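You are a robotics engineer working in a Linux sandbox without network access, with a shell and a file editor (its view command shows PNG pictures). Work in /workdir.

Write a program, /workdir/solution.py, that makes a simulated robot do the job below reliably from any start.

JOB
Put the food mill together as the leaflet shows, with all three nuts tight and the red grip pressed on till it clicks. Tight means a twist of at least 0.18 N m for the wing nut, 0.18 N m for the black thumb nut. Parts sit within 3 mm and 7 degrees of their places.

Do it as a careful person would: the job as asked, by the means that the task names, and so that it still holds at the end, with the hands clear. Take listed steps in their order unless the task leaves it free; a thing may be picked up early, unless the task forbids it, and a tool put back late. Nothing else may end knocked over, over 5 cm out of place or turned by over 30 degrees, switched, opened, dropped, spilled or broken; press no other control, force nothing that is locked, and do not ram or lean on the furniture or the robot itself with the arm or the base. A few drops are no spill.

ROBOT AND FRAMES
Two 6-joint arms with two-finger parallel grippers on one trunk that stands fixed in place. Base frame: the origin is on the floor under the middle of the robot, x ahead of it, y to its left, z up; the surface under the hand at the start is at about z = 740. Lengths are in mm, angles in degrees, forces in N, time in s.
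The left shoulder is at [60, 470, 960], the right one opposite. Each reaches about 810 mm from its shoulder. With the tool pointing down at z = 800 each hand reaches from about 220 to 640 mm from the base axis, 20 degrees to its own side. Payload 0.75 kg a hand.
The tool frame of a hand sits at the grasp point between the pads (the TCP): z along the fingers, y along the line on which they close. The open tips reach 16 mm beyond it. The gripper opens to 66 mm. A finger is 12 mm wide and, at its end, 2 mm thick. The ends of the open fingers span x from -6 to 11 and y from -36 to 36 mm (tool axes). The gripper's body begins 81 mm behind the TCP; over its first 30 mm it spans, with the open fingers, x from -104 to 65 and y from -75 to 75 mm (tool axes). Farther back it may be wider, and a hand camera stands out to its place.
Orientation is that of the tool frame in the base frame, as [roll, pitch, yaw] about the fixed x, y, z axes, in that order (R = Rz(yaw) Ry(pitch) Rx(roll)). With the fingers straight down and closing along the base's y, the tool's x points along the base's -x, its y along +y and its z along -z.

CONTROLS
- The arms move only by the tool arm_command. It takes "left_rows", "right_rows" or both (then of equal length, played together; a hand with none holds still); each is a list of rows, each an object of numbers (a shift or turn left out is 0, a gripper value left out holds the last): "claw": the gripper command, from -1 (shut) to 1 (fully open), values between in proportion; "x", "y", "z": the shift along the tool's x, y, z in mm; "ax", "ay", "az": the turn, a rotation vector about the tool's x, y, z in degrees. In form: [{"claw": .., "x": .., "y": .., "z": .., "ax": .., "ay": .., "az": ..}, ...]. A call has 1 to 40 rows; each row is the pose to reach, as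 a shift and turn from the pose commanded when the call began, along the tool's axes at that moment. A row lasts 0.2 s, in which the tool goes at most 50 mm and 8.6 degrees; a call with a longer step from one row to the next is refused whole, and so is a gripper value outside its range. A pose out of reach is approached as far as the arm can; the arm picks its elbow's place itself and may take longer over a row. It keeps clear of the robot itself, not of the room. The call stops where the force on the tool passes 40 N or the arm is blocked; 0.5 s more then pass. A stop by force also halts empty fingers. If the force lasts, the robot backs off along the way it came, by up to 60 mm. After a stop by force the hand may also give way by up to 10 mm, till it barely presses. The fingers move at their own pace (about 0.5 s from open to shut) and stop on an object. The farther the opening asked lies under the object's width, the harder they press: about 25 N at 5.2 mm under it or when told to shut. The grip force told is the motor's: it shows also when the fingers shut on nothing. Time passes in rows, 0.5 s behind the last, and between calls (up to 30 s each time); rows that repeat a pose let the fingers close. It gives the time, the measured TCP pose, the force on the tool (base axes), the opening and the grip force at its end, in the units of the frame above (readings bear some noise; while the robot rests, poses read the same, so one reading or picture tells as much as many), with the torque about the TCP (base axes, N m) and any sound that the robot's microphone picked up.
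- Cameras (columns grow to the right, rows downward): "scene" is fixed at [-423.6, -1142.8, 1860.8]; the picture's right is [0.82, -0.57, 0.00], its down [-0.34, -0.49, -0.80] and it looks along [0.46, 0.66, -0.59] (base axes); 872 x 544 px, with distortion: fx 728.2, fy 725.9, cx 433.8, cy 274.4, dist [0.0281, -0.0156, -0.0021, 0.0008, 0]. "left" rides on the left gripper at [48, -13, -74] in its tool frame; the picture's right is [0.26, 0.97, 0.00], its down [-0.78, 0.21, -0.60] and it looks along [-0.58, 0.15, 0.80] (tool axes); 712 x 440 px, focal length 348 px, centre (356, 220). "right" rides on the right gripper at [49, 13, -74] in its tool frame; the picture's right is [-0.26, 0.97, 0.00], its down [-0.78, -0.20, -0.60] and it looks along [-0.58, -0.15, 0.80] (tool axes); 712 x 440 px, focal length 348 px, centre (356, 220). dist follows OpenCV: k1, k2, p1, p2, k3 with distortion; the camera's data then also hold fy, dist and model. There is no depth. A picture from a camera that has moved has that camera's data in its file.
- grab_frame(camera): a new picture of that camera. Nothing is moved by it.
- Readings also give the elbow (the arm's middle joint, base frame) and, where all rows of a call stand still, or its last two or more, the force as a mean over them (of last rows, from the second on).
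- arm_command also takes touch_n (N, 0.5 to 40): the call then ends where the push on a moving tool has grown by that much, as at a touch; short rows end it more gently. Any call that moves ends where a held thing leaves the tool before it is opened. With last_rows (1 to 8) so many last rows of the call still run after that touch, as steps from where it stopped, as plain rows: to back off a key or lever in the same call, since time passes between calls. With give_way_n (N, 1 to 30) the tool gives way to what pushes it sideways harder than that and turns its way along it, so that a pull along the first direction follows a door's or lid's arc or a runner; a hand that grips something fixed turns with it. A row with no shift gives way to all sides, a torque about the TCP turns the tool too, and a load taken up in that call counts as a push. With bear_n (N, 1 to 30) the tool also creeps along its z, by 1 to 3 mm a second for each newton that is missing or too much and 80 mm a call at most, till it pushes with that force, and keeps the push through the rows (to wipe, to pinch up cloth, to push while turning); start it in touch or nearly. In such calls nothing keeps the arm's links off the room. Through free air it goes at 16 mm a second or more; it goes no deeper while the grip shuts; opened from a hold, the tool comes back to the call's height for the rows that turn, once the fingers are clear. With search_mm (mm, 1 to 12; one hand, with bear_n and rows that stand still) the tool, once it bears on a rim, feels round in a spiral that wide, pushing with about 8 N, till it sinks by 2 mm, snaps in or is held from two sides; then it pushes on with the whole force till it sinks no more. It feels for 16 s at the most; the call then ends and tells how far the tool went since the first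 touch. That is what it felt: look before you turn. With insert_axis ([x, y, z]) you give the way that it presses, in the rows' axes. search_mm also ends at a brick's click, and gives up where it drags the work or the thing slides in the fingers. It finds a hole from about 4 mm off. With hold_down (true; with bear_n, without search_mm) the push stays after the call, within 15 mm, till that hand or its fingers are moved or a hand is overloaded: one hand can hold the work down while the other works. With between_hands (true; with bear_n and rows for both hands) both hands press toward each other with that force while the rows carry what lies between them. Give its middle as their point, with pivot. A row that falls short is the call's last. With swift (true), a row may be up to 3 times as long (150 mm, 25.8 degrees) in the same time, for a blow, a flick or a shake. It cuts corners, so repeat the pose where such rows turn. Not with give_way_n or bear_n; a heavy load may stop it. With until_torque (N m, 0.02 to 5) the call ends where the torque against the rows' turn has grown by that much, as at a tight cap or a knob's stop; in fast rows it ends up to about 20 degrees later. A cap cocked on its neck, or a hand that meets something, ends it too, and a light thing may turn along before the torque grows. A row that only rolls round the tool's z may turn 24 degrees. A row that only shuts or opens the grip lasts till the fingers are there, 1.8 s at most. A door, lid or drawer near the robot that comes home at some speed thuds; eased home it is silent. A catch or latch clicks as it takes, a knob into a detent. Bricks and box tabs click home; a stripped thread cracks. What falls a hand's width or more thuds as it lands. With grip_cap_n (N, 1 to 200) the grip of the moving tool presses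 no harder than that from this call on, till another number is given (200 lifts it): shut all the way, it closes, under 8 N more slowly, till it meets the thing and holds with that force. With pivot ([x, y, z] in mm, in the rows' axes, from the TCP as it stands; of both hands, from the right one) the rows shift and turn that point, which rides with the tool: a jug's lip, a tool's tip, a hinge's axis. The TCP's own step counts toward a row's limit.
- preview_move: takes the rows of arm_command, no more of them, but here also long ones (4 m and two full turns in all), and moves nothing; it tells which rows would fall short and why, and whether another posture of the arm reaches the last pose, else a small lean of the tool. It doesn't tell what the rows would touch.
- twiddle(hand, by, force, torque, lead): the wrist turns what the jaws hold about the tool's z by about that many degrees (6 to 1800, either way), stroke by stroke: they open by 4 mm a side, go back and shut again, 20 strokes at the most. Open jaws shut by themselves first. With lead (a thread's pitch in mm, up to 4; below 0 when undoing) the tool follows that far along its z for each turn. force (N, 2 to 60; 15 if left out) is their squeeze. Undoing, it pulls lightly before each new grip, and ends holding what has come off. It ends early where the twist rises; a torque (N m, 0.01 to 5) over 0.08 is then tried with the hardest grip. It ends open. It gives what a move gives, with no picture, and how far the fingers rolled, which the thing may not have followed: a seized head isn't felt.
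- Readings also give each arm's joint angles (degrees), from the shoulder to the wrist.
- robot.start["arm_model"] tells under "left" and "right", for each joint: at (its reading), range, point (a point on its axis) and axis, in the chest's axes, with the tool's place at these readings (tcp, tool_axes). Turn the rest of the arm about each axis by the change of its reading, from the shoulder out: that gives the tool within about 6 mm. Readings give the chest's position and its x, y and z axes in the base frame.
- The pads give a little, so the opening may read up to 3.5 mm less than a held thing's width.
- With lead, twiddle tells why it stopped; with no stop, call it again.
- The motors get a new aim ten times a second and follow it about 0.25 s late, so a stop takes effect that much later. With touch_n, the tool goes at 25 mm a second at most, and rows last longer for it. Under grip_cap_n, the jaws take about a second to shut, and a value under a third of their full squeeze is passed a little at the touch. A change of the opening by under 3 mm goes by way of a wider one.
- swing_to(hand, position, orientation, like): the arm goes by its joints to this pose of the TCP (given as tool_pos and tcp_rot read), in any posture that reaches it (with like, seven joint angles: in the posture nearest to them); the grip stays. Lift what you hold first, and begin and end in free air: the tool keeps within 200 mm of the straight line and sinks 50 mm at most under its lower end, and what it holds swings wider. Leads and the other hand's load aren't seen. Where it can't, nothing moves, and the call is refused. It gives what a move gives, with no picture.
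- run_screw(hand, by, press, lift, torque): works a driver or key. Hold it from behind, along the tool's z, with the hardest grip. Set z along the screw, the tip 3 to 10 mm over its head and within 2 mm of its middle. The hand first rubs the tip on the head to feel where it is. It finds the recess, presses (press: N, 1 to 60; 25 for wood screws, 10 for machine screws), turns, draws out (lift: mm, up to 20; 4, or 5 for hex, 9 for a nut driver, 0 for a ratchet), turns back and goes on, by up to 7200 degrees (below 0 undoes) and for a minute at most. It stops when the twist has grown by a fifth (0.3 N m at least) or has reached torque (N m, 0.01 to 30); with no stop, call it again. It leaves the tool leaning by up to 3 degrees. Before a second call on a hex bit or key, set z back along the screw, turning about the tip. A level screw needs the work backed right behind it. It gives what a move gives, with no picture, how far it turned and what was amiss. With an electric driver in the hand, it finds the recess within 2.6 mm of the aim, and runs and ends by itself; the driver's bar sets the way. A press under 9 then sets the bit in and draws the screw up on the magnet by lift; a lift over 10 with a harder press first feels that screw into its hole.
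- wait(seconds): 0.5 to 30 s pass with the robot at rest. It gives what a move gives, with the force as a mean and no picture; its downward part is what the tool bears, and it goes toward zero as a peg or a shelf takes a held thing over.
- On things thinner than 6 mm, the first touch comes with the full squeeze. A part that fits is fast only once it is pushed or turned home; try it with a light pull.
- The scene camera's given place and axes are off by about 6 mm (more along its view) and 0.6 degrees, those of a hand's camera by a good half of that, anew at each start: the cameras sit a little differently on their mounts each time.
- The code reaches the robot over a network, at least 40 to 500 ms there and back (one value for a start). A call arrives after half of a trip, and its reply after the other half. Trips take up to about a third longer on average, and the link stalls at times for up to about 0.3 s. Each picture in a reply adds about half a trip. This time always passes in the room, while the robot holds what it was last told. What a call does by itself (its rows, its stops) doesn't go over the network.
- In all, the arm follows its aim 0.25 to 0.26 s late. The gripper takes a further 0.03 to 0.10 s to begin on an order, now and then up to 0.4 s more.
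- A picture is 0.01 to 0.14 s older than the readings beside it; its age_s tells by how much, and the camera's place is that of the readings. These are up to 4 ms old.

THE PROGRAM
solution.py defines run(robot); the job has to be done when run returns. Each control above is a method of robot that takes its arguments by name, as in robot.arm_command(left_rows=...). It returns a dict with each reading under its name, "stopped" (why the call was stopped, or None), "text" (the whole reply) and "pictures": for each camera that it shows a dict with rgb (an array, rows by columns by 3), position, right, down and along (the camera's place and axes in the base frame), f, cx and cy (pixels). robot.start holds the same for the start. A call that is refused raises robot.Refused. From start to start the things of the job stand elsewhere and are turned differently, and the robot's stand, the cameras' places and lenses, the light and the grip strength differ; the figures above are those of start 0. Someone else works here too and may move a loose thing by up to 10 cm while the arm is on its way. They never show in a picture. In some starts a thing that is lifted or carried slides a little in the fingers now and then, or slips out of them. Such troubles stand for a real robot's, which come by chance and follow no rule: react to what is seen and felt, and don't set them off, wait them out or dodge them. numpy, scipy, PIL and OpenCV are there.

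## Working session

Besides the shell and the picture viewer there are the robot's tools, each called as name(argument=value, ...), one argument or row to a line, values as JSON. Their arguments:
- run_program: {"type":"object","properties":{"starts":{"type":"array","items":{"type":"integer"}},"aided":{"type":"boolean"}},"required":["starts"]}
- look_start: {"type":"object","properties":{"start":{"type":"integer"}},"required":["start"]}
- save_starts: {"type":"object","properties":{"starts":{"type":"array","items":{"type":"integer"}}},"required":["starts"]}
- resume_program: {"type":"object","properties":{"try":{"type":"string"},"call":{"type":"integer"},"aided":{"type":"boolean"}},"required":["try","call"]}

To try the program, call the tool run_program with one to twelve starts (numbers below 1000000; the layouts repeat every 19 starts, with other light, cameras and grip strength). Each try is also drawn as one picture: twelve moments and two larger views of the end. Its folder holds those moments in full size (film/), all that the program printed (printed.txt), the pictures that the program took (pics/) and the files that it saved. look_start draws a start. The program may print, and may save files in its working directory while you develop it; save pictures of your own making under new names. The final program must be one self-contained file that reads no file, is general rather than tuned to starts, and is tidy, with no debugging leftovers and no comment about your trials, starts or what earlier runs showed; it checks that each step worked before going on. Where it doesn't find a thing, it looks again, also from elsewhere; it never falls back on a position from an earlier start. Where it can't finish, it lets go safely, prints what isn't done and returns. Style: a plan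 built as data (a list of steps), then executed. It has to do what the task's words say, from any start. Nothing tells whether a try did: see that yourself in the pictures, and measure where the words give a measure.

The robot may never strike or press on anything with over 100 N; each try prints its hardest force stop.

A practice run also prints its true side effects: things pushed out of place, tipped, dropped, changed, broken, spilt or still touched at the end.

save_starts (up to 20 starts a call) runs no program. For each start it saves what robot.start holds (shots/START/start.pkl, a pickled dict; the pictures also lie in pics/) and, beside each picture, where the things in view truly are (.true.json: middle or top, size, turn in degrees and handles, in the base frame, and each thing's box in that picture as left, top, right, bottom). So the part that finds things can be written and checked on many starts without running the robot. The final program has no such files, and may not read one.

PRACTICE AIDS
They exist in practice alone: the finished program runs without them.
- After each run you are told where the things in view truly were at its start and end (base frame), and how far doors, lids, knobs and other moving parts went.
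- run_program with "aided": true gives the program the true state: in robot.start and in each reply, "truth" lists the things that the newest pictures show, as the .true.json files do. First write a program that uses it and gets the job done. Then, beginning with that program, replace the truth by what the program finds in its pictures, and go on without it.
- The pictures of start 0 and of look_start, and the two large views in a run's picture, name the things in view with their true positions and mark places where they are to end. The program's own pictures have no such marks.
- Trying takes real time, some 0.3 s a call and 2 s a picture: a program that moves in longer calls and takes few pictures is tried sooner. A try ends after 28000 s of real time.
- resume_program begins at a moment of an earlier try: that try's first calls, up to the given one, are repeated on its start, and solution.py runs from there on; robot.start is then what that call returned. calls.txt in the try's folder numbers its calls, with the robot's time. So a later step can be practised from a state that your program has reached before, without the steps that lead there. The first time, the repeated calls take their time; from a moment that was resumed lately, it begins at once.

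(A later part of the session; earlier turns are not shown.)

```bash
cd /workdir && ls && wc -l src/*.py solution.py && ls runs 2>/dev/null | tail -5
```

```text
data
dev
pics
runs
shots
solution.py
src
src_old
start0
   178 src/a_geometry.py
   218 src/b_shapes.py
   242 src/c_vision.py
   230 src/d_arm.py
   213 src/e_survey.py
   117 src/f_parts.py
   308 src/g_bench.py
   278 src/h_plan.py
   512 src/i_job.py
  2414 solution.py
  4710 total
034_start111
034_start118
034_start95
034_start96
034_start97
```

```bash
cd /workdir && cat src/i_job.py
```

```text
# ---------------------------------------------------------------- handling a part

# How a part goes on the mill. seat: its pose in the frame of base, or any that is turned by a multiple of `step`.
# depth: how far it slides on. home: how near to the seat it slides freely; the hand may misjudge that by SLACK.
# thread, torque: how far a nut is screwed on from that seat, and how tightly.
Fitting = namedtuple("Fitting", "part base seat depth step home thread torque clicks", defaults=(15, 1.0, 0.0, 0.0, False))
SLACK, NUT_OPENING = 2.5, 44.0


def seat_of(bench, fitting):
    return bench.things[fitting.base].pose @ fitting.seat


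def back_off(arm, mm=APPROACH):
    arm.glide(arm.drawn_in(arm.tool() @ shift(z=-mm)))


def shut_on(bench, part, way):
    """Brings the open hand round a part, after a last look at it, and shuts it."""
    arm, part.pose = way.arm, way.start
    bench.go(arm, part.pose @ way.grasp @ shift(z=-APPROACH), way.opening)
    views, others, doubt = [arm.look()], bench.scenery(part), spread((1, 1, 0.3), (0.5, 0.5, 1.5))
    starts = [part.pose] + scan(views, part.shape, [part.pose], grid(6, 1, (-1.5, 0, 1.5)), 1, 1, others)
    fit = best_fit([align(views, part.shape, start, doubt, 1.5, others) for start in starts])
    if fit.share > 0.3:
        part.pose = fit.pose
    elif fit.length > 150:
        raise Trouble(f"the {part.name} has moved")
    tool = part.pose @ way.grasp
    arm.glide(tool, 6)
    arm.settle(16 * Z, apply(tool, 16 * Z), 1.2, 1.2)
    arm.set_fingers(0)
    if not -4.5 < arm.opening - way.hold.width < 2:
        arm.set_fingers(way.opening)
        raise Trouble(f"the fingers did not shut on the {part.name} as they should")
    held = shift(z=way.hold.height)
    planned = inverse(way.grasp) @ held
    off = difference(inverse(arm.tool()) @ part.pose @ held, planned)
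    arm.grip = arm.taken = nudged(planned, off * (1, 0, 1, 0, 1, 0)) @ inverse(held)
    arm.load, arm.hold, arm.origin, part.pose = part, way.hold, part.pose, None


def take(bench, part, way):
    shut_on(bench, part, way)
    way.arm.glide(way.arm.drawn_in(shift(z=LIFT) @ way.arm.tool()), 6)
    bench.check_grip(way.arm)


def let_go(arm, opening):
    arm.relax()
    arm.load.pose, arm.load = arm.tool() @ arm.grip, None
    arm.set_fingers(opening)
    back_off(arm)


def set_down(bench, arm, target, opening):
    bench.go(arm, shift(z=20) @ target @ inverse(arm.grip))
    bench.check_grip(arm)
    tool = target @ inverse(arm.grip)
    if clearance(hand(tool, opening), bench.obstacles(), 0) < -3:
        tool = target @ inverse(arm.taken)
    arm.glide(shift(z=-1) @ tool, 5)
    let_go(arm, opening)


def relay(bench, part, way):
    if way is None:
        raise Trouble(f"no hand can take the {part.name} as it lies")
    take(bench, part, way)
    set_down(bench, way.arm, way.target, way.release)


def lay_aside(bench, arm):
    """Sets the load down on a free spot, in the best way that the grip allows, or else where it came from."""
    planner = Planner(bench, arm.load)
    for drop, (_, rest) in product((0, 5), ways_to_rest(arm.load)):
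        poses, costs = planner.resting_places(rest)
        tools = shift(z=drop + 3) @ poses @ inverse(arm.grip)
        costs = costs + planner.costs(arm, tools) + np.linalg.norm(tools[:, :3, 3] - arm.tool()[:3, 3], axis=1) / 200
        choice = planner.roomiest(tools, costs + bench.whim(len(costs)), arm.hold.width)
        if choice:
            return set_down(bench, arm, shift(z=drop) @ poses[choice.index], choice.opening)
    set_down(bench, arm, arm.origin, arm.hold.width + 8)


def recover(bench, trouble):
    """Brings both hands clear and empty after something has gone wrong."""
    for arm in bench.arms:
        if arm.load and (isinstance(trouble, Slipped) or arm.opening < arm.hold.width - 5):
            arm.load.last_seen, arm.load = arm.tool()[:3, 3], None
        if arm.load:
            arm.glide(arm.drawn_in(shift(z=20) @ arm.tool()), 6)
            lay_aside(bench, arm)
        elif clearance(arm.bulk(arm.tool()), bench.obstacles(), 12) < 12:
            arm.set_fingers(min(arm.opening + 16, FULL_OPENING) if arm.read("grip_force") > 5 and arm.opening > 1.5 else None)
            back_off(arm)


def lower(arm, seat, fitting):
    """Lowers the load on to its seat; whether it got there.

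    Where it catches it is slid round in a spiral, then dabbed down along that. As the soft arm
    is pushed down on something it drifts outward, which is allowed for.
    """
    def move(offset, z, push=0.0):
        tool = frame(-push * (Z + 0.4 * outward)) @ seat @ offset @ shift(z=z) @ inverse(arm.grip)
        if allowed(arm.joints_for(tool)):
            arm.glide(tool, 4)
        return (inverse(seat) @ arm.tool() @ arm.grip)[2, 3]

    outward = unit((seat[:3, 3] - shoulder(arm.side)) * (1, 1, 0))
    twist = 30 / arm.load.shape.radius if fitting.step > 15 else 0
    spiral = [turn(Z, 137 * k) @ shift(x=0.85 * k ** 0.5) @ turn(Z, twist * k * np.sin(1.3 * k) - 137 * k)
              for k in range(1, 13)]
    offset, aim, height = np.eye(4), fitting.depth + 4, fitting.depth + 4
    while aim > fitting.home - 3:
        aim = max(aim - (9 if height < aim + 1.5 else 3), fitting.home - 3.5)
        height = caught = move(offset, aim)
        if caught > max(aim + 3, fitting.home):
            may_dab = caught > fitting.home + SLACK and not fitting.clicks
            for dab, offset in product(range(1 + may_dab), spiral):
                if dab:
                    move(offset, caught + 1.5)
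                aim = height = move(offset, caught, push=4)
                if height < max(caught - 2, fitting.home):
                    break
            else:
                break
    return height < fitting.home + SLACK


def press(bench, arm, opening):
    """Presses the load on, a little harder each time, till it clicks, and then eases it back.

    In between it is let go, to settle on its pin.
    """
    start = arm.tool()
    for steps in (10, 9, 12):
        for _ in range(steps):
            if not bench.link.clicked:
                arm.play([backward(arm.side, shift(z=-1.3) @ forward(arm.side, arm.aim)[0])])
        if bench.link.clicked:
            return arm.glide(frame((*start[:2, 3], arm.tool()[2, 3] + 2), start[:3, :3]), 2)
        arm.relax()
        arm.set_fingers(opening)
        arm.set_fingers(0)


def insert(bench, way, fitting):
    """Carries the load over its seat and lowers it home. Where it does not go on, it is lifted and aimed anew.

    The crank swings along with a grip that is slid on its pin, so the grip is aimed a little to either side in turn.
    """
    arm, base, depth = way.arm, bench.things[fitting.base], fitting.depth
    seats, bench.link.clicked = fitting.seat @ spins(fitting.step if fitting.step > 15 else 1), False

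    def tool(height, aside=0.0):
        tools = base.pose @ shift(y=aside, z=height) @ seats @ inverse(arm.grip)
        return tools[np.linalg.norm((tools - way.target @ way.grasp)[:, :3, :3], axis=(1, 2)).argmin()]

    def look_from(pose):
        bench.go(arm, pose)
        view = bench.check_grip(arm)
        bench.follow_mill(view)
        if base is not bench.hopper:
            bench.refit_on_mill([view], base, turns=30 * (base.kind == "crank"))

    def is_on():
        view = bench.check_grip(arm)
        if fitting.clicks:
            bench.refit_on_mill([view], base, turns=30)
        sits = inverse(seat_of(bench, fitting)) @ arm.tool() @ arm.grip
        return np.hypot(*sits[:2, 3]) < 7 and sits[2, 3] < fitting.home + SLACK + 1.5 and tilt(sits) < 15

    look_from(arm.drawn_in(tool(max(depth + 35, TABLE_Z + RIM_Z + 25 - way.target[2, 3]))))
    for aside in (0, 1.7, -1.7, 0, 3.4, -3.4) if fitting.clicks else (0, 0):
        look_from(tool(depth + HOVER))
        if not allowed(arm.joints_for(tool(0))) or clearance(hand(tool(0), arm.opening), bench.obstacles(), 0) < -1.5:
            raise Trouble(f"the {arm.load.name} has slid too far in the fingers")
        aimed, above = tool(0, aside) @ arm.grip, tool(depth + HOVER, aside)
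        arm.glide(tool(depth + 4, aside), 4)
        arm.settle(arm.grip[:3, 3], apply(aimed, (depth + 4) * Z))
        if lower(arm, aimed, fitting) and is_on():
            if fitting.clicks:
                press(bench, arm, way.release)
            return let_go(arm, way.release)
        arm.glide(above, 6)
    raise Trouble(f"the {arm.load.name} did not go on to its seat")


def look_at_seat(bench, part, fitting):
    """Views of the part's seat, in which the mill and what may have turned on it are found anew."""
    views = bench.look_at_mill(apply(seat_of(bench, fitting), part.shape.middle[2] * Z), max(part.shape.radius, 70))
    for turning in [thing for thing in bench.mill() if thing.kind in ("paddle", "crank")][-1:]:
        bench.refit_on_mill(views, turning, turns=180 if turning.kind == "crank" or bench.failures > 1 else 20)
    return views


def inspect(bench, part, fitting):
    """Looks how the part sits, in the frame of its seat; None if it is not there, not even cocked."""
    views = look_at_seat(bench, part, fitting)
    seat, others, doubt = seat_of(bench, fitting), bench.scenery(part), spread((1.5, 1.5, 3), (3, 3, 5))
    start = seat if part.pose is None else seat @ turn(Z, heading((inverse(seat) @ part.pose)[:3, 0]))
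    period = max(KINDS[part.kind].period, 1)
    poses = [start @ turn(Z, yaw) for yaw in range(0, period, 3)]
    found = scan(views, part.shape, poses, grid(3, 1.5, np.arange(-1.5 - fitting.thread, 15, 1.5)), 1.5, 3, others)
    fit = best_fit([align(views, part.shape, pose, doubt, 1.5, others) for pose in [start] + found], lead=0.03)
    if fit.share < 0.36:
        poses = [seat @ shift(z=fitting.depth) @ spin @ turn(X, slant) @ inverse(spin) @ turn(Z, yaw)
                 for spin, slant, yaw in product(spins(30), (15, 30, 45, 60), range(0, period, 20))]
        found = scan(views, part.shape, poses, grid(8, 2, range(-6, 7, 2)), 2, 6, others)
        fit = best_fit([fit] + [align(views, part.shape, pose, spread(3, 8), 2, others) for pose in found], lead=0.12)
    if fit.share < 0.3:
        part.pose, part.last_seen, part.fitted = None, seat[:3, 3], False
        return None
    part.pose = fit.pose
    return inverse(seat) @ fit.pose


# ---------------------------------------------------------------- the steps

def look_round(bench):
    """Calibrates the arms on the boards and the hopper, and finds everything."""
    boards, high = [bench.things[f"{arm.name} board"] for arm in bench.arms], []
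    for thing in bench.things.values():
        thing.pose = None
    for arm, board in zip(bench.arms, boards):
        arm.errors[:] = 0
        views = bench.survey(arm, HIGH_VIEWS)
        fit_mount(arm, views)
        high += views
    for arm, board in zip(bench.arms, boards):
        board.pose = guess_board([view for view in high if view.arm is arm][:4], arm.side)
    calibrate(bench.arms, high, boards, (50, 50, 40, 30, 20, 14, 10, 6), by_colour=True)
    if min(calibrate(bench.arms, high, boards, (5, 4, 3, 2, 1.5))) < FOUND:
        raise Trouble("the boards were not made out")
    bench.hopper.pose = find_hopper(showing(high, np.array([480, 50, TABLE_Z + RIM_Z]), 8), (480, 50), 240).pose
    bench.things["leaflet"].pose = find_leaflet(high, scenery([bench.hopper])).pose
    views = high + [view for arm in bench.arms[::-1] for view in bench.survey(arm, LOW_VIEWS)]
    calibrate(bench.arms, views, boards + [bench.hopper], (5, 3, 2))
    bench.refit_mill(showing(views, bench.hopper.pose[:3, 3] + RIM_Z * Z, 6))
    if min(calibrate(bench.arms, views, boards + [bench.hopper], (3, 2, 1.5, 1.2, 1.2))) < FOUND:
        raise Trouble("the hopper was not made out")
    bench.find_loose(views)
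    pegs = [board.pose @ turn(Z, yaw) @ PEG_PLACE for board in boards for yaw in (0, 180)]
    peg = best_fit([align(showing(views, pose[:3, 3], 5), SHAPES["peg"], pose, spread(0.3, 0.1), 0.5, scenery(bench.loose())) for pose in pegs])
    bench.things["peg"].pose = peg.pose if peg.share > 0.3 else None


def slide_hopper(bench, path):
    """Takes the hopper by its rim and slides it along the path."""
    arm, grasp = plan_drag(bench, path)
    bench.go(arm, path[0] @ grasp @ shift(z=-50), 40)
    bench.follow_mill(arm.look())
    arm.glide(bench.hopper.pose @ grasp, 8)
    arm.set_fingers(0)
    if not 0.8 < arm.opening < 8:
        raise Trouble("the fingers missed the hopper's rim")
    goal = path[-1]
    for _ in range(3):
        try:
            arm.follow([arm.joints_for(pose @ grasp) for pose in path], 6)
        finally:
            bench.move_mill(stood(arm.tool() @ inverse(grasp)))
        bench.track_swing(arm.look(), apply(arm.tool(), 8 * Z))
        path = between(path[-1], stood(goal @ inverse(bench.hopper.pose) @ path[-1]), 5, 2)
        if (np.linalg.norm(difference(goal, bench.hopper.pose) / spread(5, 4)) < 1
                or not allowed(arm.joints_for(path[-1] @ grasp))):
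            break
    arm.relax()
    arm.set_fingers(40)
    back_off(arm, 50)
    bench.look_at_mill(bench.hopper.pose[:3, 3] + RIM_Z * Z, 160)


def stand_hopper(bench, elsewhere=False):
    """Slides the hopper to where the hands can turn its nuts. Parts in its way, or too close to it, are laid elsewhere."""
    arrivals, shunned = 0, [bench.hopper.pose] * elsewhere
    for _ in range(12):
        path, goal, in_the_way = plan_hopper(bench, 1.5 * arrivals, shunned)
        in_the_way += [part for part in bench.loose() if part.pose is not None and np.linalg.norm(part.middle - goal[:3, 3]) < 260
                       and not Planner(bench, part, goal).can_take()]
        if in_the_way:
            part = in_the_way[0]
            bench.locate(part)
            swept = grown(footprint([(bench.hopper.shape, pose) for pose in [*path, goal]]), 12)
            way = Planner(bench, part).relay(keep_off=swept)
            if way is None:
                slide_hopper(bench, plan_parking(bench, part))
                bench.locate(part)
                way = Planner(bench, part).relay(keep_off=swept)
            relay(bench, part, way)
        elif len(path) > 1:
            slide_hopper(bench, path)
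            arrivals += np.allclose(path[-1], goal)
        else:
            return
    raise Trouble("the hopper did not come to its place")


def choose_way(bench, part, fitting):
    """The way to bring the part to its seat; it is set down in between, or the mill is moved, as often as that needs."""
    relayed = False
    for _ in range(6):
        bench.locate(part)
        planner, seats = Planner(bench, part), seat_of(bench, fitting) @ spins(fitting.step)
        way = planner.carry(part.pose, seats, lift=fitting.depth + HOVER)
        hopeful = not relayed or tilt(part.pose) > 6
        detour = planner.relay(seats, fitting.depth + HOVER) if hopeful and (way is None or way.cost > 7) else None
        relayed = detour is not None
        if way and not (detour and detour.cost + 2 < way.cost):
            return way
        if detour:
            relay(bench, part, detour)
        else:
            stand_hopper(bench, elsewhere=True)
    raise Trouble(f"the {part.name} could not be brought into a good grip")


def sits_well(bench, part, fitting):
    """Looks whether the part is in its place."""
    sits = inspect(bench, part, fitting)
    off, high = (7, 7) if fitting.clicks else (2.5, 3.5) if fitting.thread else (2.5, 2.5)
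    part.fitted = bool(sits is not None and np.hypot(*sits[:2, 3]) < off and sits[2, 3] < high
                       and (apply(sits, part.shape.corners) - part.shape.corners)[:, 2].max() < high + 2.5
                       and (fitting.step <= 15 or abs(wrapped(heading(sits[:3, 0]), fitting.step)) < 7)
                       and (bench.link.clicked or not fitting.clicks))
    if part.fitted:
        part.pose = flush(part.pose, seat_of(bench, fitting) @ shift(z=np.clip(sits[2, 3], -fitting.thread, 0)))
    return part.fitted


def put_on(bench, fitting):
    """Fits a part on to the mill. After a mishap there it may be in its place already."""
    part = bench.things[fitting.part]
    place = part.middle if part.pose is not None else part.last_seen
    if bench.failures and place is not None and np.linalg.norm((place - seat_of(bench, fitting)[:3, 3])[:2]) < 45:
        if sits_well(bench, part, fitting):
            return
    elif bench.failures:
        look_at_seat(bench, part, fitting)
    way = choose_way(bench, part, fitting)
    if fitting.clicks and np.linalg.norm(difference(part.pose, seat_of(bench, fitting))[:3]) < 9:
        shut_on(bench, part, way)
        press(bench, way.arm, way.opening)
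        let_go(way.arm, way.opening)
    else:
        take(bench, part, way)
        insert(bench, way, fitting)
    if not sits_well(bench, part, fitting):
        unheard = fitting.clicks and not bench.link.clicked
        raise Trouble(f"the {part.name} " + ("was not heard to click" if unheard else "does not sit in its place"))


def pair_nuts(bench, *fittings):
    """Settles which of two like nuts goes on which stud."""
    def cost(nut, fitting):
        seat = seat_of(bench, fitting)
        way = Planner(bench, nut).carry(nut.pose, seat @ spins(15))
        return way.cost if way else 9 + (1 + tilt(nut.pose) / 30) * reach_cost(bench.nearest(nut.middle), seat[None, :3, 3])[0]

    first, second = (bench.things[fitting.part] for fitting in fittings)
    for nut in (first, second):
        if nut.pose is None:
            bench.search(nut)
    if sum(map(cost, (second, first), fittings)) < sum(map(cost, (first, second), fittings)):
        first.pose, second.pose = second.pose, first.pose


def screw_down(arm, nut, torque, level):
    """Turns a nut stroke by stroke, with the tool at that level, till it resists with more than the torque."""
    period, width = KINDS[nut.kind].period, KINDS[nut.kind].holds[0].width
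    stroke = period or 280
    idle, near, best, stalled = [0.04], False, 0.0, 0

    def left_to_turn():
        return stroke / 2 + arm.side * np.degrees(arm.joints()[5])

    arm.set_fingers(0)
    for _ in range(int(11 * 360 / stroke)):
        if not -4.5 < arm.opening - width < 3:
            raise Trouble(f"the fingers did not shut on the {nut.name} as they should")
        while left_to_turn() > 6:
            if near:
                arm.roll(5, rests=2)
                twist = arm.read("wrist_torque")[2] - np.median(idle)
                best, stalled = (twist, 0) if twist > best + 0.015 else (best, stalled + 1)
                if best > torque + 0.1 or stalled > 8 and best > torque + 0.05:
                    return
                near = stalled < 9 or twist > 0.07
            elif arm.roll(left_to_turn(), 0.8, until_torque=0.08):
                idle.append(arm.read("wrist_torque")[2])
                break
            else:
                near, best, stalled = True, 0.0, 0
        arm.roll(-stroke, np.clip(0.7 * (arm.tool()[2, 3] - level), -1.5, 1.5) - 0.8 * (not near), NUT_OPENING)
    raise Trouble(f"the {nut.name} does not get tight")


def tighten(bench, nut, fitting):
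    """Screws down a nut that sits on its thread. The other hand holds back a crank that would turn along."""
    period, on_crank = KINDS[nut.kind].period, fitting.base == "crank"

    def end_seat():
        return seat_of(bench, fitting) @ shift(z=-fitting.thread)

    def tool():
        tools = frame((*nut.pose[:2, 3], end_seat()[2, 3] + 19.5)) @ turn(Z, heading(nut.pose[:3, 0])) @ spins(period or 10) @ DOWN
        wrists = -arm.side * np.degrees(backward(arm.side, tools)[:, 5] - arm.errors[5])
        return tools[abs(wrapped(wrists + (75 if period else 140))).argmin()]

    for elsewhere in (False, True, True):
        if elsewhere:
            stand_hopper(bench, elsewhere)
        strains = [upright_strain(arm, [nut.pose[:3, 3] + 40 * Z])[0] for arm in bench.arms]
        arm, other = (bench.arms[k] for k in np.argsort(strains))
        post = plan_post(bench, other, tool()) if on_crank else None
        if np.isfinite(min(strains)) and not (on_crank and post is None):
            break
    else:
        raise Trouble(f"the hands can't get at the {nut.name}")
    if on_crank:
        bench.go(other, shift(z=40) @ post, 0)
        other.glide(post, 6)
        other.settle(16 * Z, apply(post, 16 * Z), 1.5)
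        other.relax()
    else:
        bench.park(other)
    bench.travel(arm, arm.drawn_in(tool() @ shift(z=-APPROACH)), NUT_OPENING)
    view = arm.look()
    view.cover(other.bulk(other.tool()))
    bench.follow_mill(view)
    bench.refit_on_mill([view], nut)
    arm.glide(tool(), 6)
    arm.settle(16 * Z, apply(tool(), 16 * Z), 0.7, 1)
    arm.relax()
    screw_down(arm, nut, fitting.torque, tool()[2, 3])
    arm.set_fingers(NUT_OPENING)
    arm.glide(arm.drawn_in(shift(z=APPROACH) @ arm.tool()))
    if on_crank:
        bench.park(arm)
        other.glide(shift(z=40) @ other.tool())
    sits = inspect(bench, nut, fitting)
    if sits is None or sits[2, 3] > 3 - fitting.thread:
        raise Trouble(f"the {nut.name} is not down on its seat")
    nut.pose = flush(nut.pose, end_seat())


def screw_on(bench, fitting):
    nut = bench.things[fitting.part]
    if not (nut.fitted and sits_well(bench, nut, fitting)):
        put_on(bench, fitting)
    tighten(bench, nut, fitting)


def stand_clear(bench):
    for arm in sorted(bench.arms, key=lambda arm: -arm.tool()[2, 3]):
        bench.park(arm)


# ---------------------------------------------------------------- the plan

Step = namedtuple("Step", "title action fittings")
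ATTEMPTS = 6
WING_NUTS = [Fitting(f"{which} wing nut", "hopper", shift(y=y, z=126), depth=6, thread=6, torque=0.18)
             for which, y in (("first", -STUD_Y), ("second", STUD_Y))]

PLAN = [
    Step("find the parts", look_round, []),
    Step("stand the hopper within reach", stand_hopper, []),
    Step("lay the disc in the hopper", put_on, [Fitting("disc", "hopper", shift(z=LEDGE_Z), depth=8)]),
    Step("set the paddle on the disc", put_on, [Fitting("paddle", "disc", shift(z=3.2), depth=16)]),
    Step("slip the sleeve on the shaft", put_on, [Fitting("sleeve", "paddle", shift(z=22.3), depth=80)]),
    Step("lay the bar over shaft and studs", put_on, [Fitting("bar", "hopper", shift(z=RIM_Z) @ turn(Z, 90), depth=37, step=180)]),
    Step("choose a stud for each wing nut", pair_nuts, WING_NUTS),
    Step("screw on the first wing nut", screw_on, WING_NUTS[:1]),
    Step("screw on the second wing nut", screw_on, WING_NUTS[1:]),
    Step("set the crank on the square", put_on, [Fitting("crank", "paddle", shift(z=77), depth=25, step=90)]),
    Step("screw on the thumb nut", screw_on, [Fitting("thumb nut", "crank", shift(z=19.2), depth=6, thread=5, torque=0.18)]),
    Step("press the grip on", put_on, [Fitting("grip", "crank", shift(x=CRANK_ARM, z=8.3), depth=16, home=6, clicks=True)]),
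    Step("take the hands away", stand_clear, []),
]


def carry_out(bench, step):
    """Tries a step till it has worked; whether it has."""
    bench.shunned = []
    for bench.failures in range(ATTEMPTS):
        try:
            step.action(bench, *step.fittings)
            return True
        except Trouble as trouble:
            print(f"{step.title}: {trouble}")
            bench.shunned += [arm.tool() for arm in bench.arms]
            for _ in range(3):
                try:
                    recover(bench, trouble)
                    break
                except Trouble as further:
                    print(f"while getting clear: {further}")
                    trouble = further
    return False


def run(robot):
    bench = Bench(robot)
    for number, step in enumerate(PLAN):
        if not carry_out(bench, step):
            carry_out(bench, PLAN[-1])
            print("Not done: " + "; ".join(step.title for step in PLAN[number:-1]))
            return
    print("The food mill is put together.")
```

```bash
cd /workdir && cat src/g_bench.py
```

```text
# ---------------------------------------------------------------- moving about and looking

# x, y, z, yaw and pitch of the left hand; the right one mirrors them.
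HIGH_VIEWS = [(290, 380, 1060, -5, -5), (420, 340, 1050, -20, -5), (520, 420, 1020, -5, 5), (440, 440, 1030, -95, 0),
              (430, 230, 1030, -85, 0), (430, 130, 1010, -35, 15), (300, 220, 1010, -105, -5), (520, 250, 1000, -175, -8)]
LOW_VIEWS = [(330, 300, 935, 65, 20), (570, 290, 935, -30, 20), (300, 110, 935, -70, 10), (450, 470, 935, -130, 20)]
PARTS = {"disc": "disc", "paddle": "paddle", "bar": "bar", "crank": "crank", "grip": "grip", "sleeve": "sleeve",
         "thumb nut": "thumb nut", "first wing nut": "wing nut", "second wing nut": "wing nut"}
CLEAR = 15.0


def steady(path):
    return allowed(np.array(path[-1])) and abs(np.diff(path, axis=0)).max(initial=0) < 0.4


class Bench:
    """The two arms, and what is known of the things on the table."""

    def __init__(self, robot):
        self.link = Link(robot)
        self.arms = [Arm(self.link, name) for name in SIDES]
        kinds = {"left board": "board", "right board": "board", "peg": "peg", "leaflet": "leaflet", "hopper": "hopper", **PARTS}
        self.things = {name: Thing(name, kind) for name, kind in kinds.items()}
        self.hopper, self.top = self.things["hopper"], None
        self.random, self.failures, self.shunned = np.random.default_rng(0), 0, []

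    def other(self, arm):
        return self.arms[arm is self.arms[0]]

    def nearest(self, point):
        return min(self.arms, key=lambda arm: np.linalg.norm(point - shoulder(arm.side)))

    def scenery(self, *but):
        return scenery(self.things.values(), but)

    def boards(self):
        return scenery(thing for thing in self.things.values() if thing.kind == "board")

    def uprights(self, *but):
        return scenery((thing for thing in self.things.values() if thing.kind != "board"), but)

    def mill(self):
        return [self.hopper] + [thing for thing in self.things.values() if thing.fitted]

    def loose(self):
        return [self.things[name] for name in PARTS if not self.things[name].fitted]

    def obstacles(self, *but):
        return [TABLE, ROOM] + self.scenery(*but)

    def whim(self, count):
        """Small random costs, so that after a failure things are tried another way."""
        return self.random.uniform(0, min(self.failures, 3), count)

    def dislike(self, tools):
        """A cost for those of the tool poses that lie near one at which something went wrong."""
        return sum(2.0 * (np.linalg.norm(tools[:, :3, 3] - pose[:3, 3], axis=1) < 45)
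                   * (np.linalg.norm(tools[:, :3, :3] - pose[:3, :3], axis=(1, 2)) < 0.45) for pose in self.shunned)

    def route(self, arm, goal, opening):
        """Joint paths that lead up, across and down to the goal, no higher than is needed."""
        start, other = arm.tool(), self.other(arm)
        fixed, levels = self.obstacles() + other.bulk(other.tool()), (start[2, 3], goal[2, 3])

        def free(path, width, margin):
            return steady(path) and all(clearance(arm.bulk(arm.tool_at(joints), width), fixed, margin) >= margin
                                        for joints in path[::-1])

        def way_up(pose, width, level, margin):
            if level <= pose[2, 3]:
                return [arm.joints_for(pose)]
            margin = clearance(arm.bulk(pose, width), fixed, margin + 2) - 2
            ways = [Z] + [-pose[:3, 2]] * int(10 < tilt(pose @ DOWN) < 65) + [Z + 0.3 * spin[:3, 0] for spin in spins(60)]
            paths = (arm.line(pose, arm.drawn_in(frame(way * (level - pose[2, 3]) / way[2]) @ pose)) for way in ways)
            return next(([arm.joints_for(pose)] + path for path in paths if free(path, width, margin)), None)

        for margin, level in product((CLEAR, 5), sorted([max(levels), *min(levels) + np.arange(0, 300, 20)])):
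            up = way_up(start, arm.opening, level, margin)
            down = up and way_up(goal, opening, level, margin)
            if down:
                count = int(abs(down[-1] - up[-1]) @ (550, 550, 450, 200, 200, 100) / 20) + 2
                across = list(np.linspace(up[-1], down[-1], count))
                if free(across, opening, margin):
                    return up[1:], across, down[::-1][1:]
        raise Trouble(f"the {arm.name} hand has no free way")

    def travel(self, arm, goal, opening=None):
        if arm.adrift:
            arm.anchor()
        up, across, down = self.route(arm, goal, arm.opening if opening is None else opening)
        if up:
            arm.follow(up, 22)
        arm.follow(across, 25 if arm.load else 36, opening)
        if down:
            arm.follow(down, 18)

    def park(self, arm):
        place = frame((270, 480 * arm.side, 1080)) @ DOWN
        if np.linalg.norm(difference(arm.tool(), place) / spread(40, 15)) > 1:
            self.travel(arm, place)
            arm.anchor()

    def go(self, arm, goal, opening=None):
        """Takes a hand to the goal, once the other one is out of the way."""
        self.park(self.other(arm))
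        self.travel(arm, goal, opening)

    def survey(self, arm, stations):
        views = []
        for x, y, z, yaw, pitch in stations:
            tool = frame(np.r_[x, y * arm.side, z] + 8 * self.whim(3)) @ pointing(yaw * arm.side, pitch)
            if allowed(arm.joints_for(tool)) and clearance(hand(tool, FULL_OPENING), self.obstacles(), 20) >= 20:
                self.go(arm, tool, FULL_OPENING)
                views.append(arm.look())
        return views

    def views_of(self, point, radius, *but):
        """Close views from two sides of what lies within radius of the point."""
        arm = self.nearest(point)
        arm = self.other(arm) if arm.load else arm
        azimuth, fixed, views = heading(point - shoulder(arm.side)), self.obstacles(), []
        cover = self.uprights(*but)
        for side in (-1, 1) if arm.side * arm.joints()[5] > 0 else (1, -1):
            choices = np.array(list(product(range(20, 160, 20), range(0, 60, 12), 55 + 0.7 * radius + np.array([0, 30, 70, 130]))))
            tools = np.array([frame(point) @ pointing(azimuth, pitch) @ turn(Z, side * roll) @ shift(x=0.4 * back - 18, z=-back)
                              for roll, pitch, back in choices])
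            costs = arm.strain(tools) + abs(choices - (60, 0, 0)) @ (1 / 40, 1 / 30, 1 / 30) + self.whim(len(tools))
            around, eyes = point + grid(0.3 * radius, 0.3 * radius), (tools @ arm.mount())[:, :3, 3]
            costs += sum((40 - angle_between(eyes - point, view.eye - point)).clip(0) / 6 for view in views)
            for tool in tools[cheapest(costs, len(costs))]:
                if (clearance(hand(tool, FULL_OPENING), fixed, CLEAR + 3) >= CLEAR + 3
                        and hidden(around, (tool @ arm.mount())[:3, 3], cover).mean() < 0.3):
                    self.go(arm, tool, FULL_OPENING)
                    views.append(arm.look())
                    break
        return views

    def find_loose(self, views):
        """Checks the loose parts that these views show, and finds those that are missing."""
        boards, standing = self.boards(), self.uprights(*self.loose())
        odds, seen = clutter(views, boards, standing)
        if self.top is None:
            self.top = table_top(seen & (odds < 0.3), self.things["leaflet"].pose)
        marked = cv2.morphologyEx(np.uint8((odds > 0.5) & self.top), cv2.MORPH_OPEN, np.ones((2, 2))) > 0
        for part in self.loose():
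            near = showing(views, part.middle, 4, standing) if part.pose is not None else []
            if len(near) > 2:
                fit = align(near, part.shape, part.pose, LYING, 2, self.scenery(part))
                part.pose, part.last_seen = fit.pose if fit.share > 0.3 else None, part.middle
        for part in self.loose():
            if part.pose is None and all(arm.load is not part for arm in self.arms):
                fit = find_part(views, part.kind, marked & ~grown(footprint(scenery(self.loose())), 1), boards, self.uprights())
                part.pose = fit and fit.pose

    def search(self, part):
        """Looks for a part that is not where it was: round its last place first, then all over the table."""
        first, views = self.arms[0], []
        if part.last_seen is not None:
            first = self.nearest(part.last_seen)
            self.find_loose(self.views_of(np.r_[part.last_seen[:2], TABLE_Z], 170, *self.things.values()))
        for arm in (first, self.other(first)):
            if part.pose is None and not arm.load:
                views += self.survey(arm, HIGH_VIEWS + LOW_VIEWS)
                self.refit_mill(showing(views, self.hopper.pose[:3, 3] + RIM_Z * Z, 4))
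                self.find_loose(views)
        if part.pose is None:
            raise Trouble(f"the {part.name} is not to be seen")

    def locate(self, part):
        """Measures from close by how a loose part lies, after searching for it if need be."""
        for _ in range(3):
            if part.pose is None:
                self.search(part)
            views, others = self.views_of(part.middle, part.shape.radius, part), self.scenery(part)
            anew = fit_part(views, part.kind, (part.middle + grid(8, CELL))[:, :2], self.boards(), others)
            fit = likeliest([align(views, part.shape, part.pose, LYING, 2.5, others)] + [anew] * (anew is not None))
            if fit.share > least_share(part.kind) and has_colour(views, part.kind, fit.pose):
                part.pose = rested(views, part.shape, fit, self.boards(), others)
                return
            part.pose, part.last_seen = None, part.middle
        raise Trouble(f"the {part.name} is not where it seemed to be")

    def move_mill(self, pose):
        change = pose @ inverse(self.hopper.pose)
        for thing in self.mill():
            thing.pose = change @ thing.pose

    def fit_mill(self, views, start):
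        """Fits the hopper, together with the bar once that lies on it, from this pose."""
        change, bar = start @ inverse(self.hopper.pose), self.things["bar"]
        riders = [(bar.shape, change @ bar.pose)] if bar.fitted else []
        others = [(thing.shape, change @ thing.pose) for thing in self.mill()[1:] if thing is not bar] + self.scenery(*self.mill())
        return align(views, self.hopper.shape, start, spread((3, 3, 1.2), (0.2, 0.2, 0.8)), 2, others, riders=riders)

    def mill_in(self, view):
        """The mill's pose in one view, off by the few millimetres that the arm's posture errs; None if it is not there."""
        known = self.hopper.pose
        fits = [self.fit_mill([view], known)]
        if fits[0].length < 400:
            return known
        levels = [shift(z=z) @ stood(known) for z in range(-4, 9, 2)]
        starts = scan([view], self.hopper.shape, levels, grid(6, 1.5), 1.5, 4, self.scenery(self.hopper))
        starts += [known @ spin @ shift(x=2.7) @ inverse(spin) for spin in spins(60)]
        fits += [self.fit_mill([view], start) for start in starts]
        scores = [fit.share - np.linalg.norm(difference(fit.pose, known)[:3]) / 100 for fit in fits]
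        return fits[np.argmax(scores)].pose if max(scores) > FOUND - 0.02 else None

    def follow_mill(self, view):
        """Makes sure that the mill is where it should be before a hand comes close."""
        pose = self.mill_in(view)
        if pose is None:
            self.seek_mill()
            raise Trouble("the mill was not where it had been")
        self.move_mill(pose)

    def track_swing(self, view, pinch):
        """Follows the hopper as it swings about the place where the fingers pinch its rim."""
        poses = [frame(pinch) @ turn(Z, yaw) @ frame(-pinch) @ self.hopper.pose for yaw in np.arange(-12, 12.1, 0.75)]
        starts = scan([view], self.hopper.shape, poses, grid(4.5, 1.5), 1.5, 3, self.scenery(self.hopper))
        fit = best_fit([self.fit_mill([view], start) for start in starts])
        if fit.share > FOUND:
            self.move_mill(fit.pose)

    def refit_mill(self, views):
        """Finds the mill again, which may have been pushed or turned, in views that show much of it."""
        pose, others = stood(self.hopper.pose), self.scenery(self.hopper)
        near, = scan(views, RIM, [pose], grid(24, 3), 3, 1)
        near = stood(align(views, RIM, near, ON_TABLE, 3).pose)
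        starts = scan(views, FITTINGS, [near @ turn(Z, yaw) for yaw in np.arange(-20, 20, 0.8)], np.zeros((1, 3)), 1.5, 2, others)
        fits = [self.fit_mill(views, start) for start in [pose, near] + starts]
        fit = max(fits, key=lambda fit: fit.share - abs(difference(fit.pose, pose)[5]) / 20)
        if fit.share > FOUND:
            self.move_mill(fit.pose)
        return fit.share > FOUND

    def seek_mill(self):
        """Looks from high up for the mill, which is not where it was."""
        centre = self.hopper.pose[:3, 3] + RIM_Z * Z
        views = self.views_of(centre, 260, *self.things.values())
        if views and not self.refit_mill(views):
            fit = find_hopper(views, centre[:2], 130)
            if fit.share < 0.3:
                raise Trouble("the hopper is not to be seen")
            self.move_mill(fit.pose)
            self.refit_mill(views)

    def look_at_mill(self, point, radius):
        """Views of what lies round this point of the mill, which is found anew in them."""
        local = apply(inverse(self.hopper.pose), point)
        views = self.views_of(point, radius, *self.mill()[1:], *self.loose())
        if not self.refit_mill(views):
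            self.seek_mill()
            views = self.views_of(apply(self.hopper.pose, local), radius, *self.mill()[1:], *self.loose())
            self.refit_mill(views)
        for view in views:
            pose = self.mill_in(view)
            if pose is not None:
                view.move(self.hopper.pose @ inverse(pose))
        return views

    def refit_on_mill(self, views, part, turns=0):
        """Follows a fitted part that has a little play, or may have turned by up to `turns` degrees."""
        others, pose = self.scenery(part), part.pose
        doubt = spread((0.8, 0.8, 0.3), (0.2, 0.2, 3))
        fits = [align(views, part.shape, pose, doubt, 1.2, others)]
        if turns and KINDS[part.kind].period:
            found = scan(views, part.shape, [pose @ turn(Z, yaw) for yaw in range(-turns, turns, 2)], grid(1, 1), 1.5, 3, others)
            fits += [align(views, part.shape, start, doubt, 1.2, others) for start in found]
        fit = best_fit(fits, lead=0.04)
        if fit.share > 0.25:
            part.pose = flush(fit.pose, pose)

    def check_grip(self, arm):
        """Measures how the load sits in the fingers, in which it may have slid. Gives the view past the load."""
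        view, part = arm.look(), arm.load
        if arm.opening < arm.hold.width - 5:
            raise Slipped(f"the {part.name} is gone from the fingers")
        tool, axes, others = view.tool, view.tool[:3, :3], self.scenery()
        firm, loose = spread((0.7, 0.3, 0.7), (0.7, 1.5, 0.7)), spread((2, 0.3, 2), (1.5, 4, 1.5))
        fit = best_fit([align([view], part.shape, tool @ shift(x=x) @ arm.taken, firm, 1.2, others, axes)
                        for x in (0, -2, 2, -4, 4)], lead=0.03)
        slides = [([0], [0], firm), (range(-60, 61, 3), [0], loose), (range(-24, 25, 3), range(-45, 46, 5), loose)]
        for pitches, yaws, doubt in slides:
            if len(yaws) > 1 and (fit.share > 0.5 or not KINDS[part.kind].period):
                break
            poses = [tool @ turn(Y, pitch) @ arm.taken @ turn(Z, yaw) for pitch, yaw in product(pitches, yaws)]
            found = scan([view], part.shape, poses, grid(9, 1.5)[:, [0, 2, 1]] @ axes.T, 1.5, 3, others)
            slid = best_fit([align([view], part.shape, pose, doubt, 1.5, others, axes) for pose in found])
            turned = np.degrees(np.linalg.norm(difference(slid.pose, fit.pose)[3:]))
            if slid.share > max(fit.share + 0.08 + min(turned / 100, 0.1), 0.3):
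                fit, arm.taken = slid, inverse(tool) @ slid.pose
        if fit.share > 0.25:
            arm.grip = inverse(tool) @ fit.pose
        view.cover([(part.shape, tool @ arm.grip)])
        return view


def flush(pose, seat):
    """The pose, set square on the plane of the seat."""
    local = inverse(seat) @ pose
    return seat @ shift(*local[:2, 3]) @ turn(Z, heading(local[:3, 0]))


def cheapest(costs, count):
    order = np.argsort(costs)[:count]
    return order[np.isfinite(costs[order])]
```

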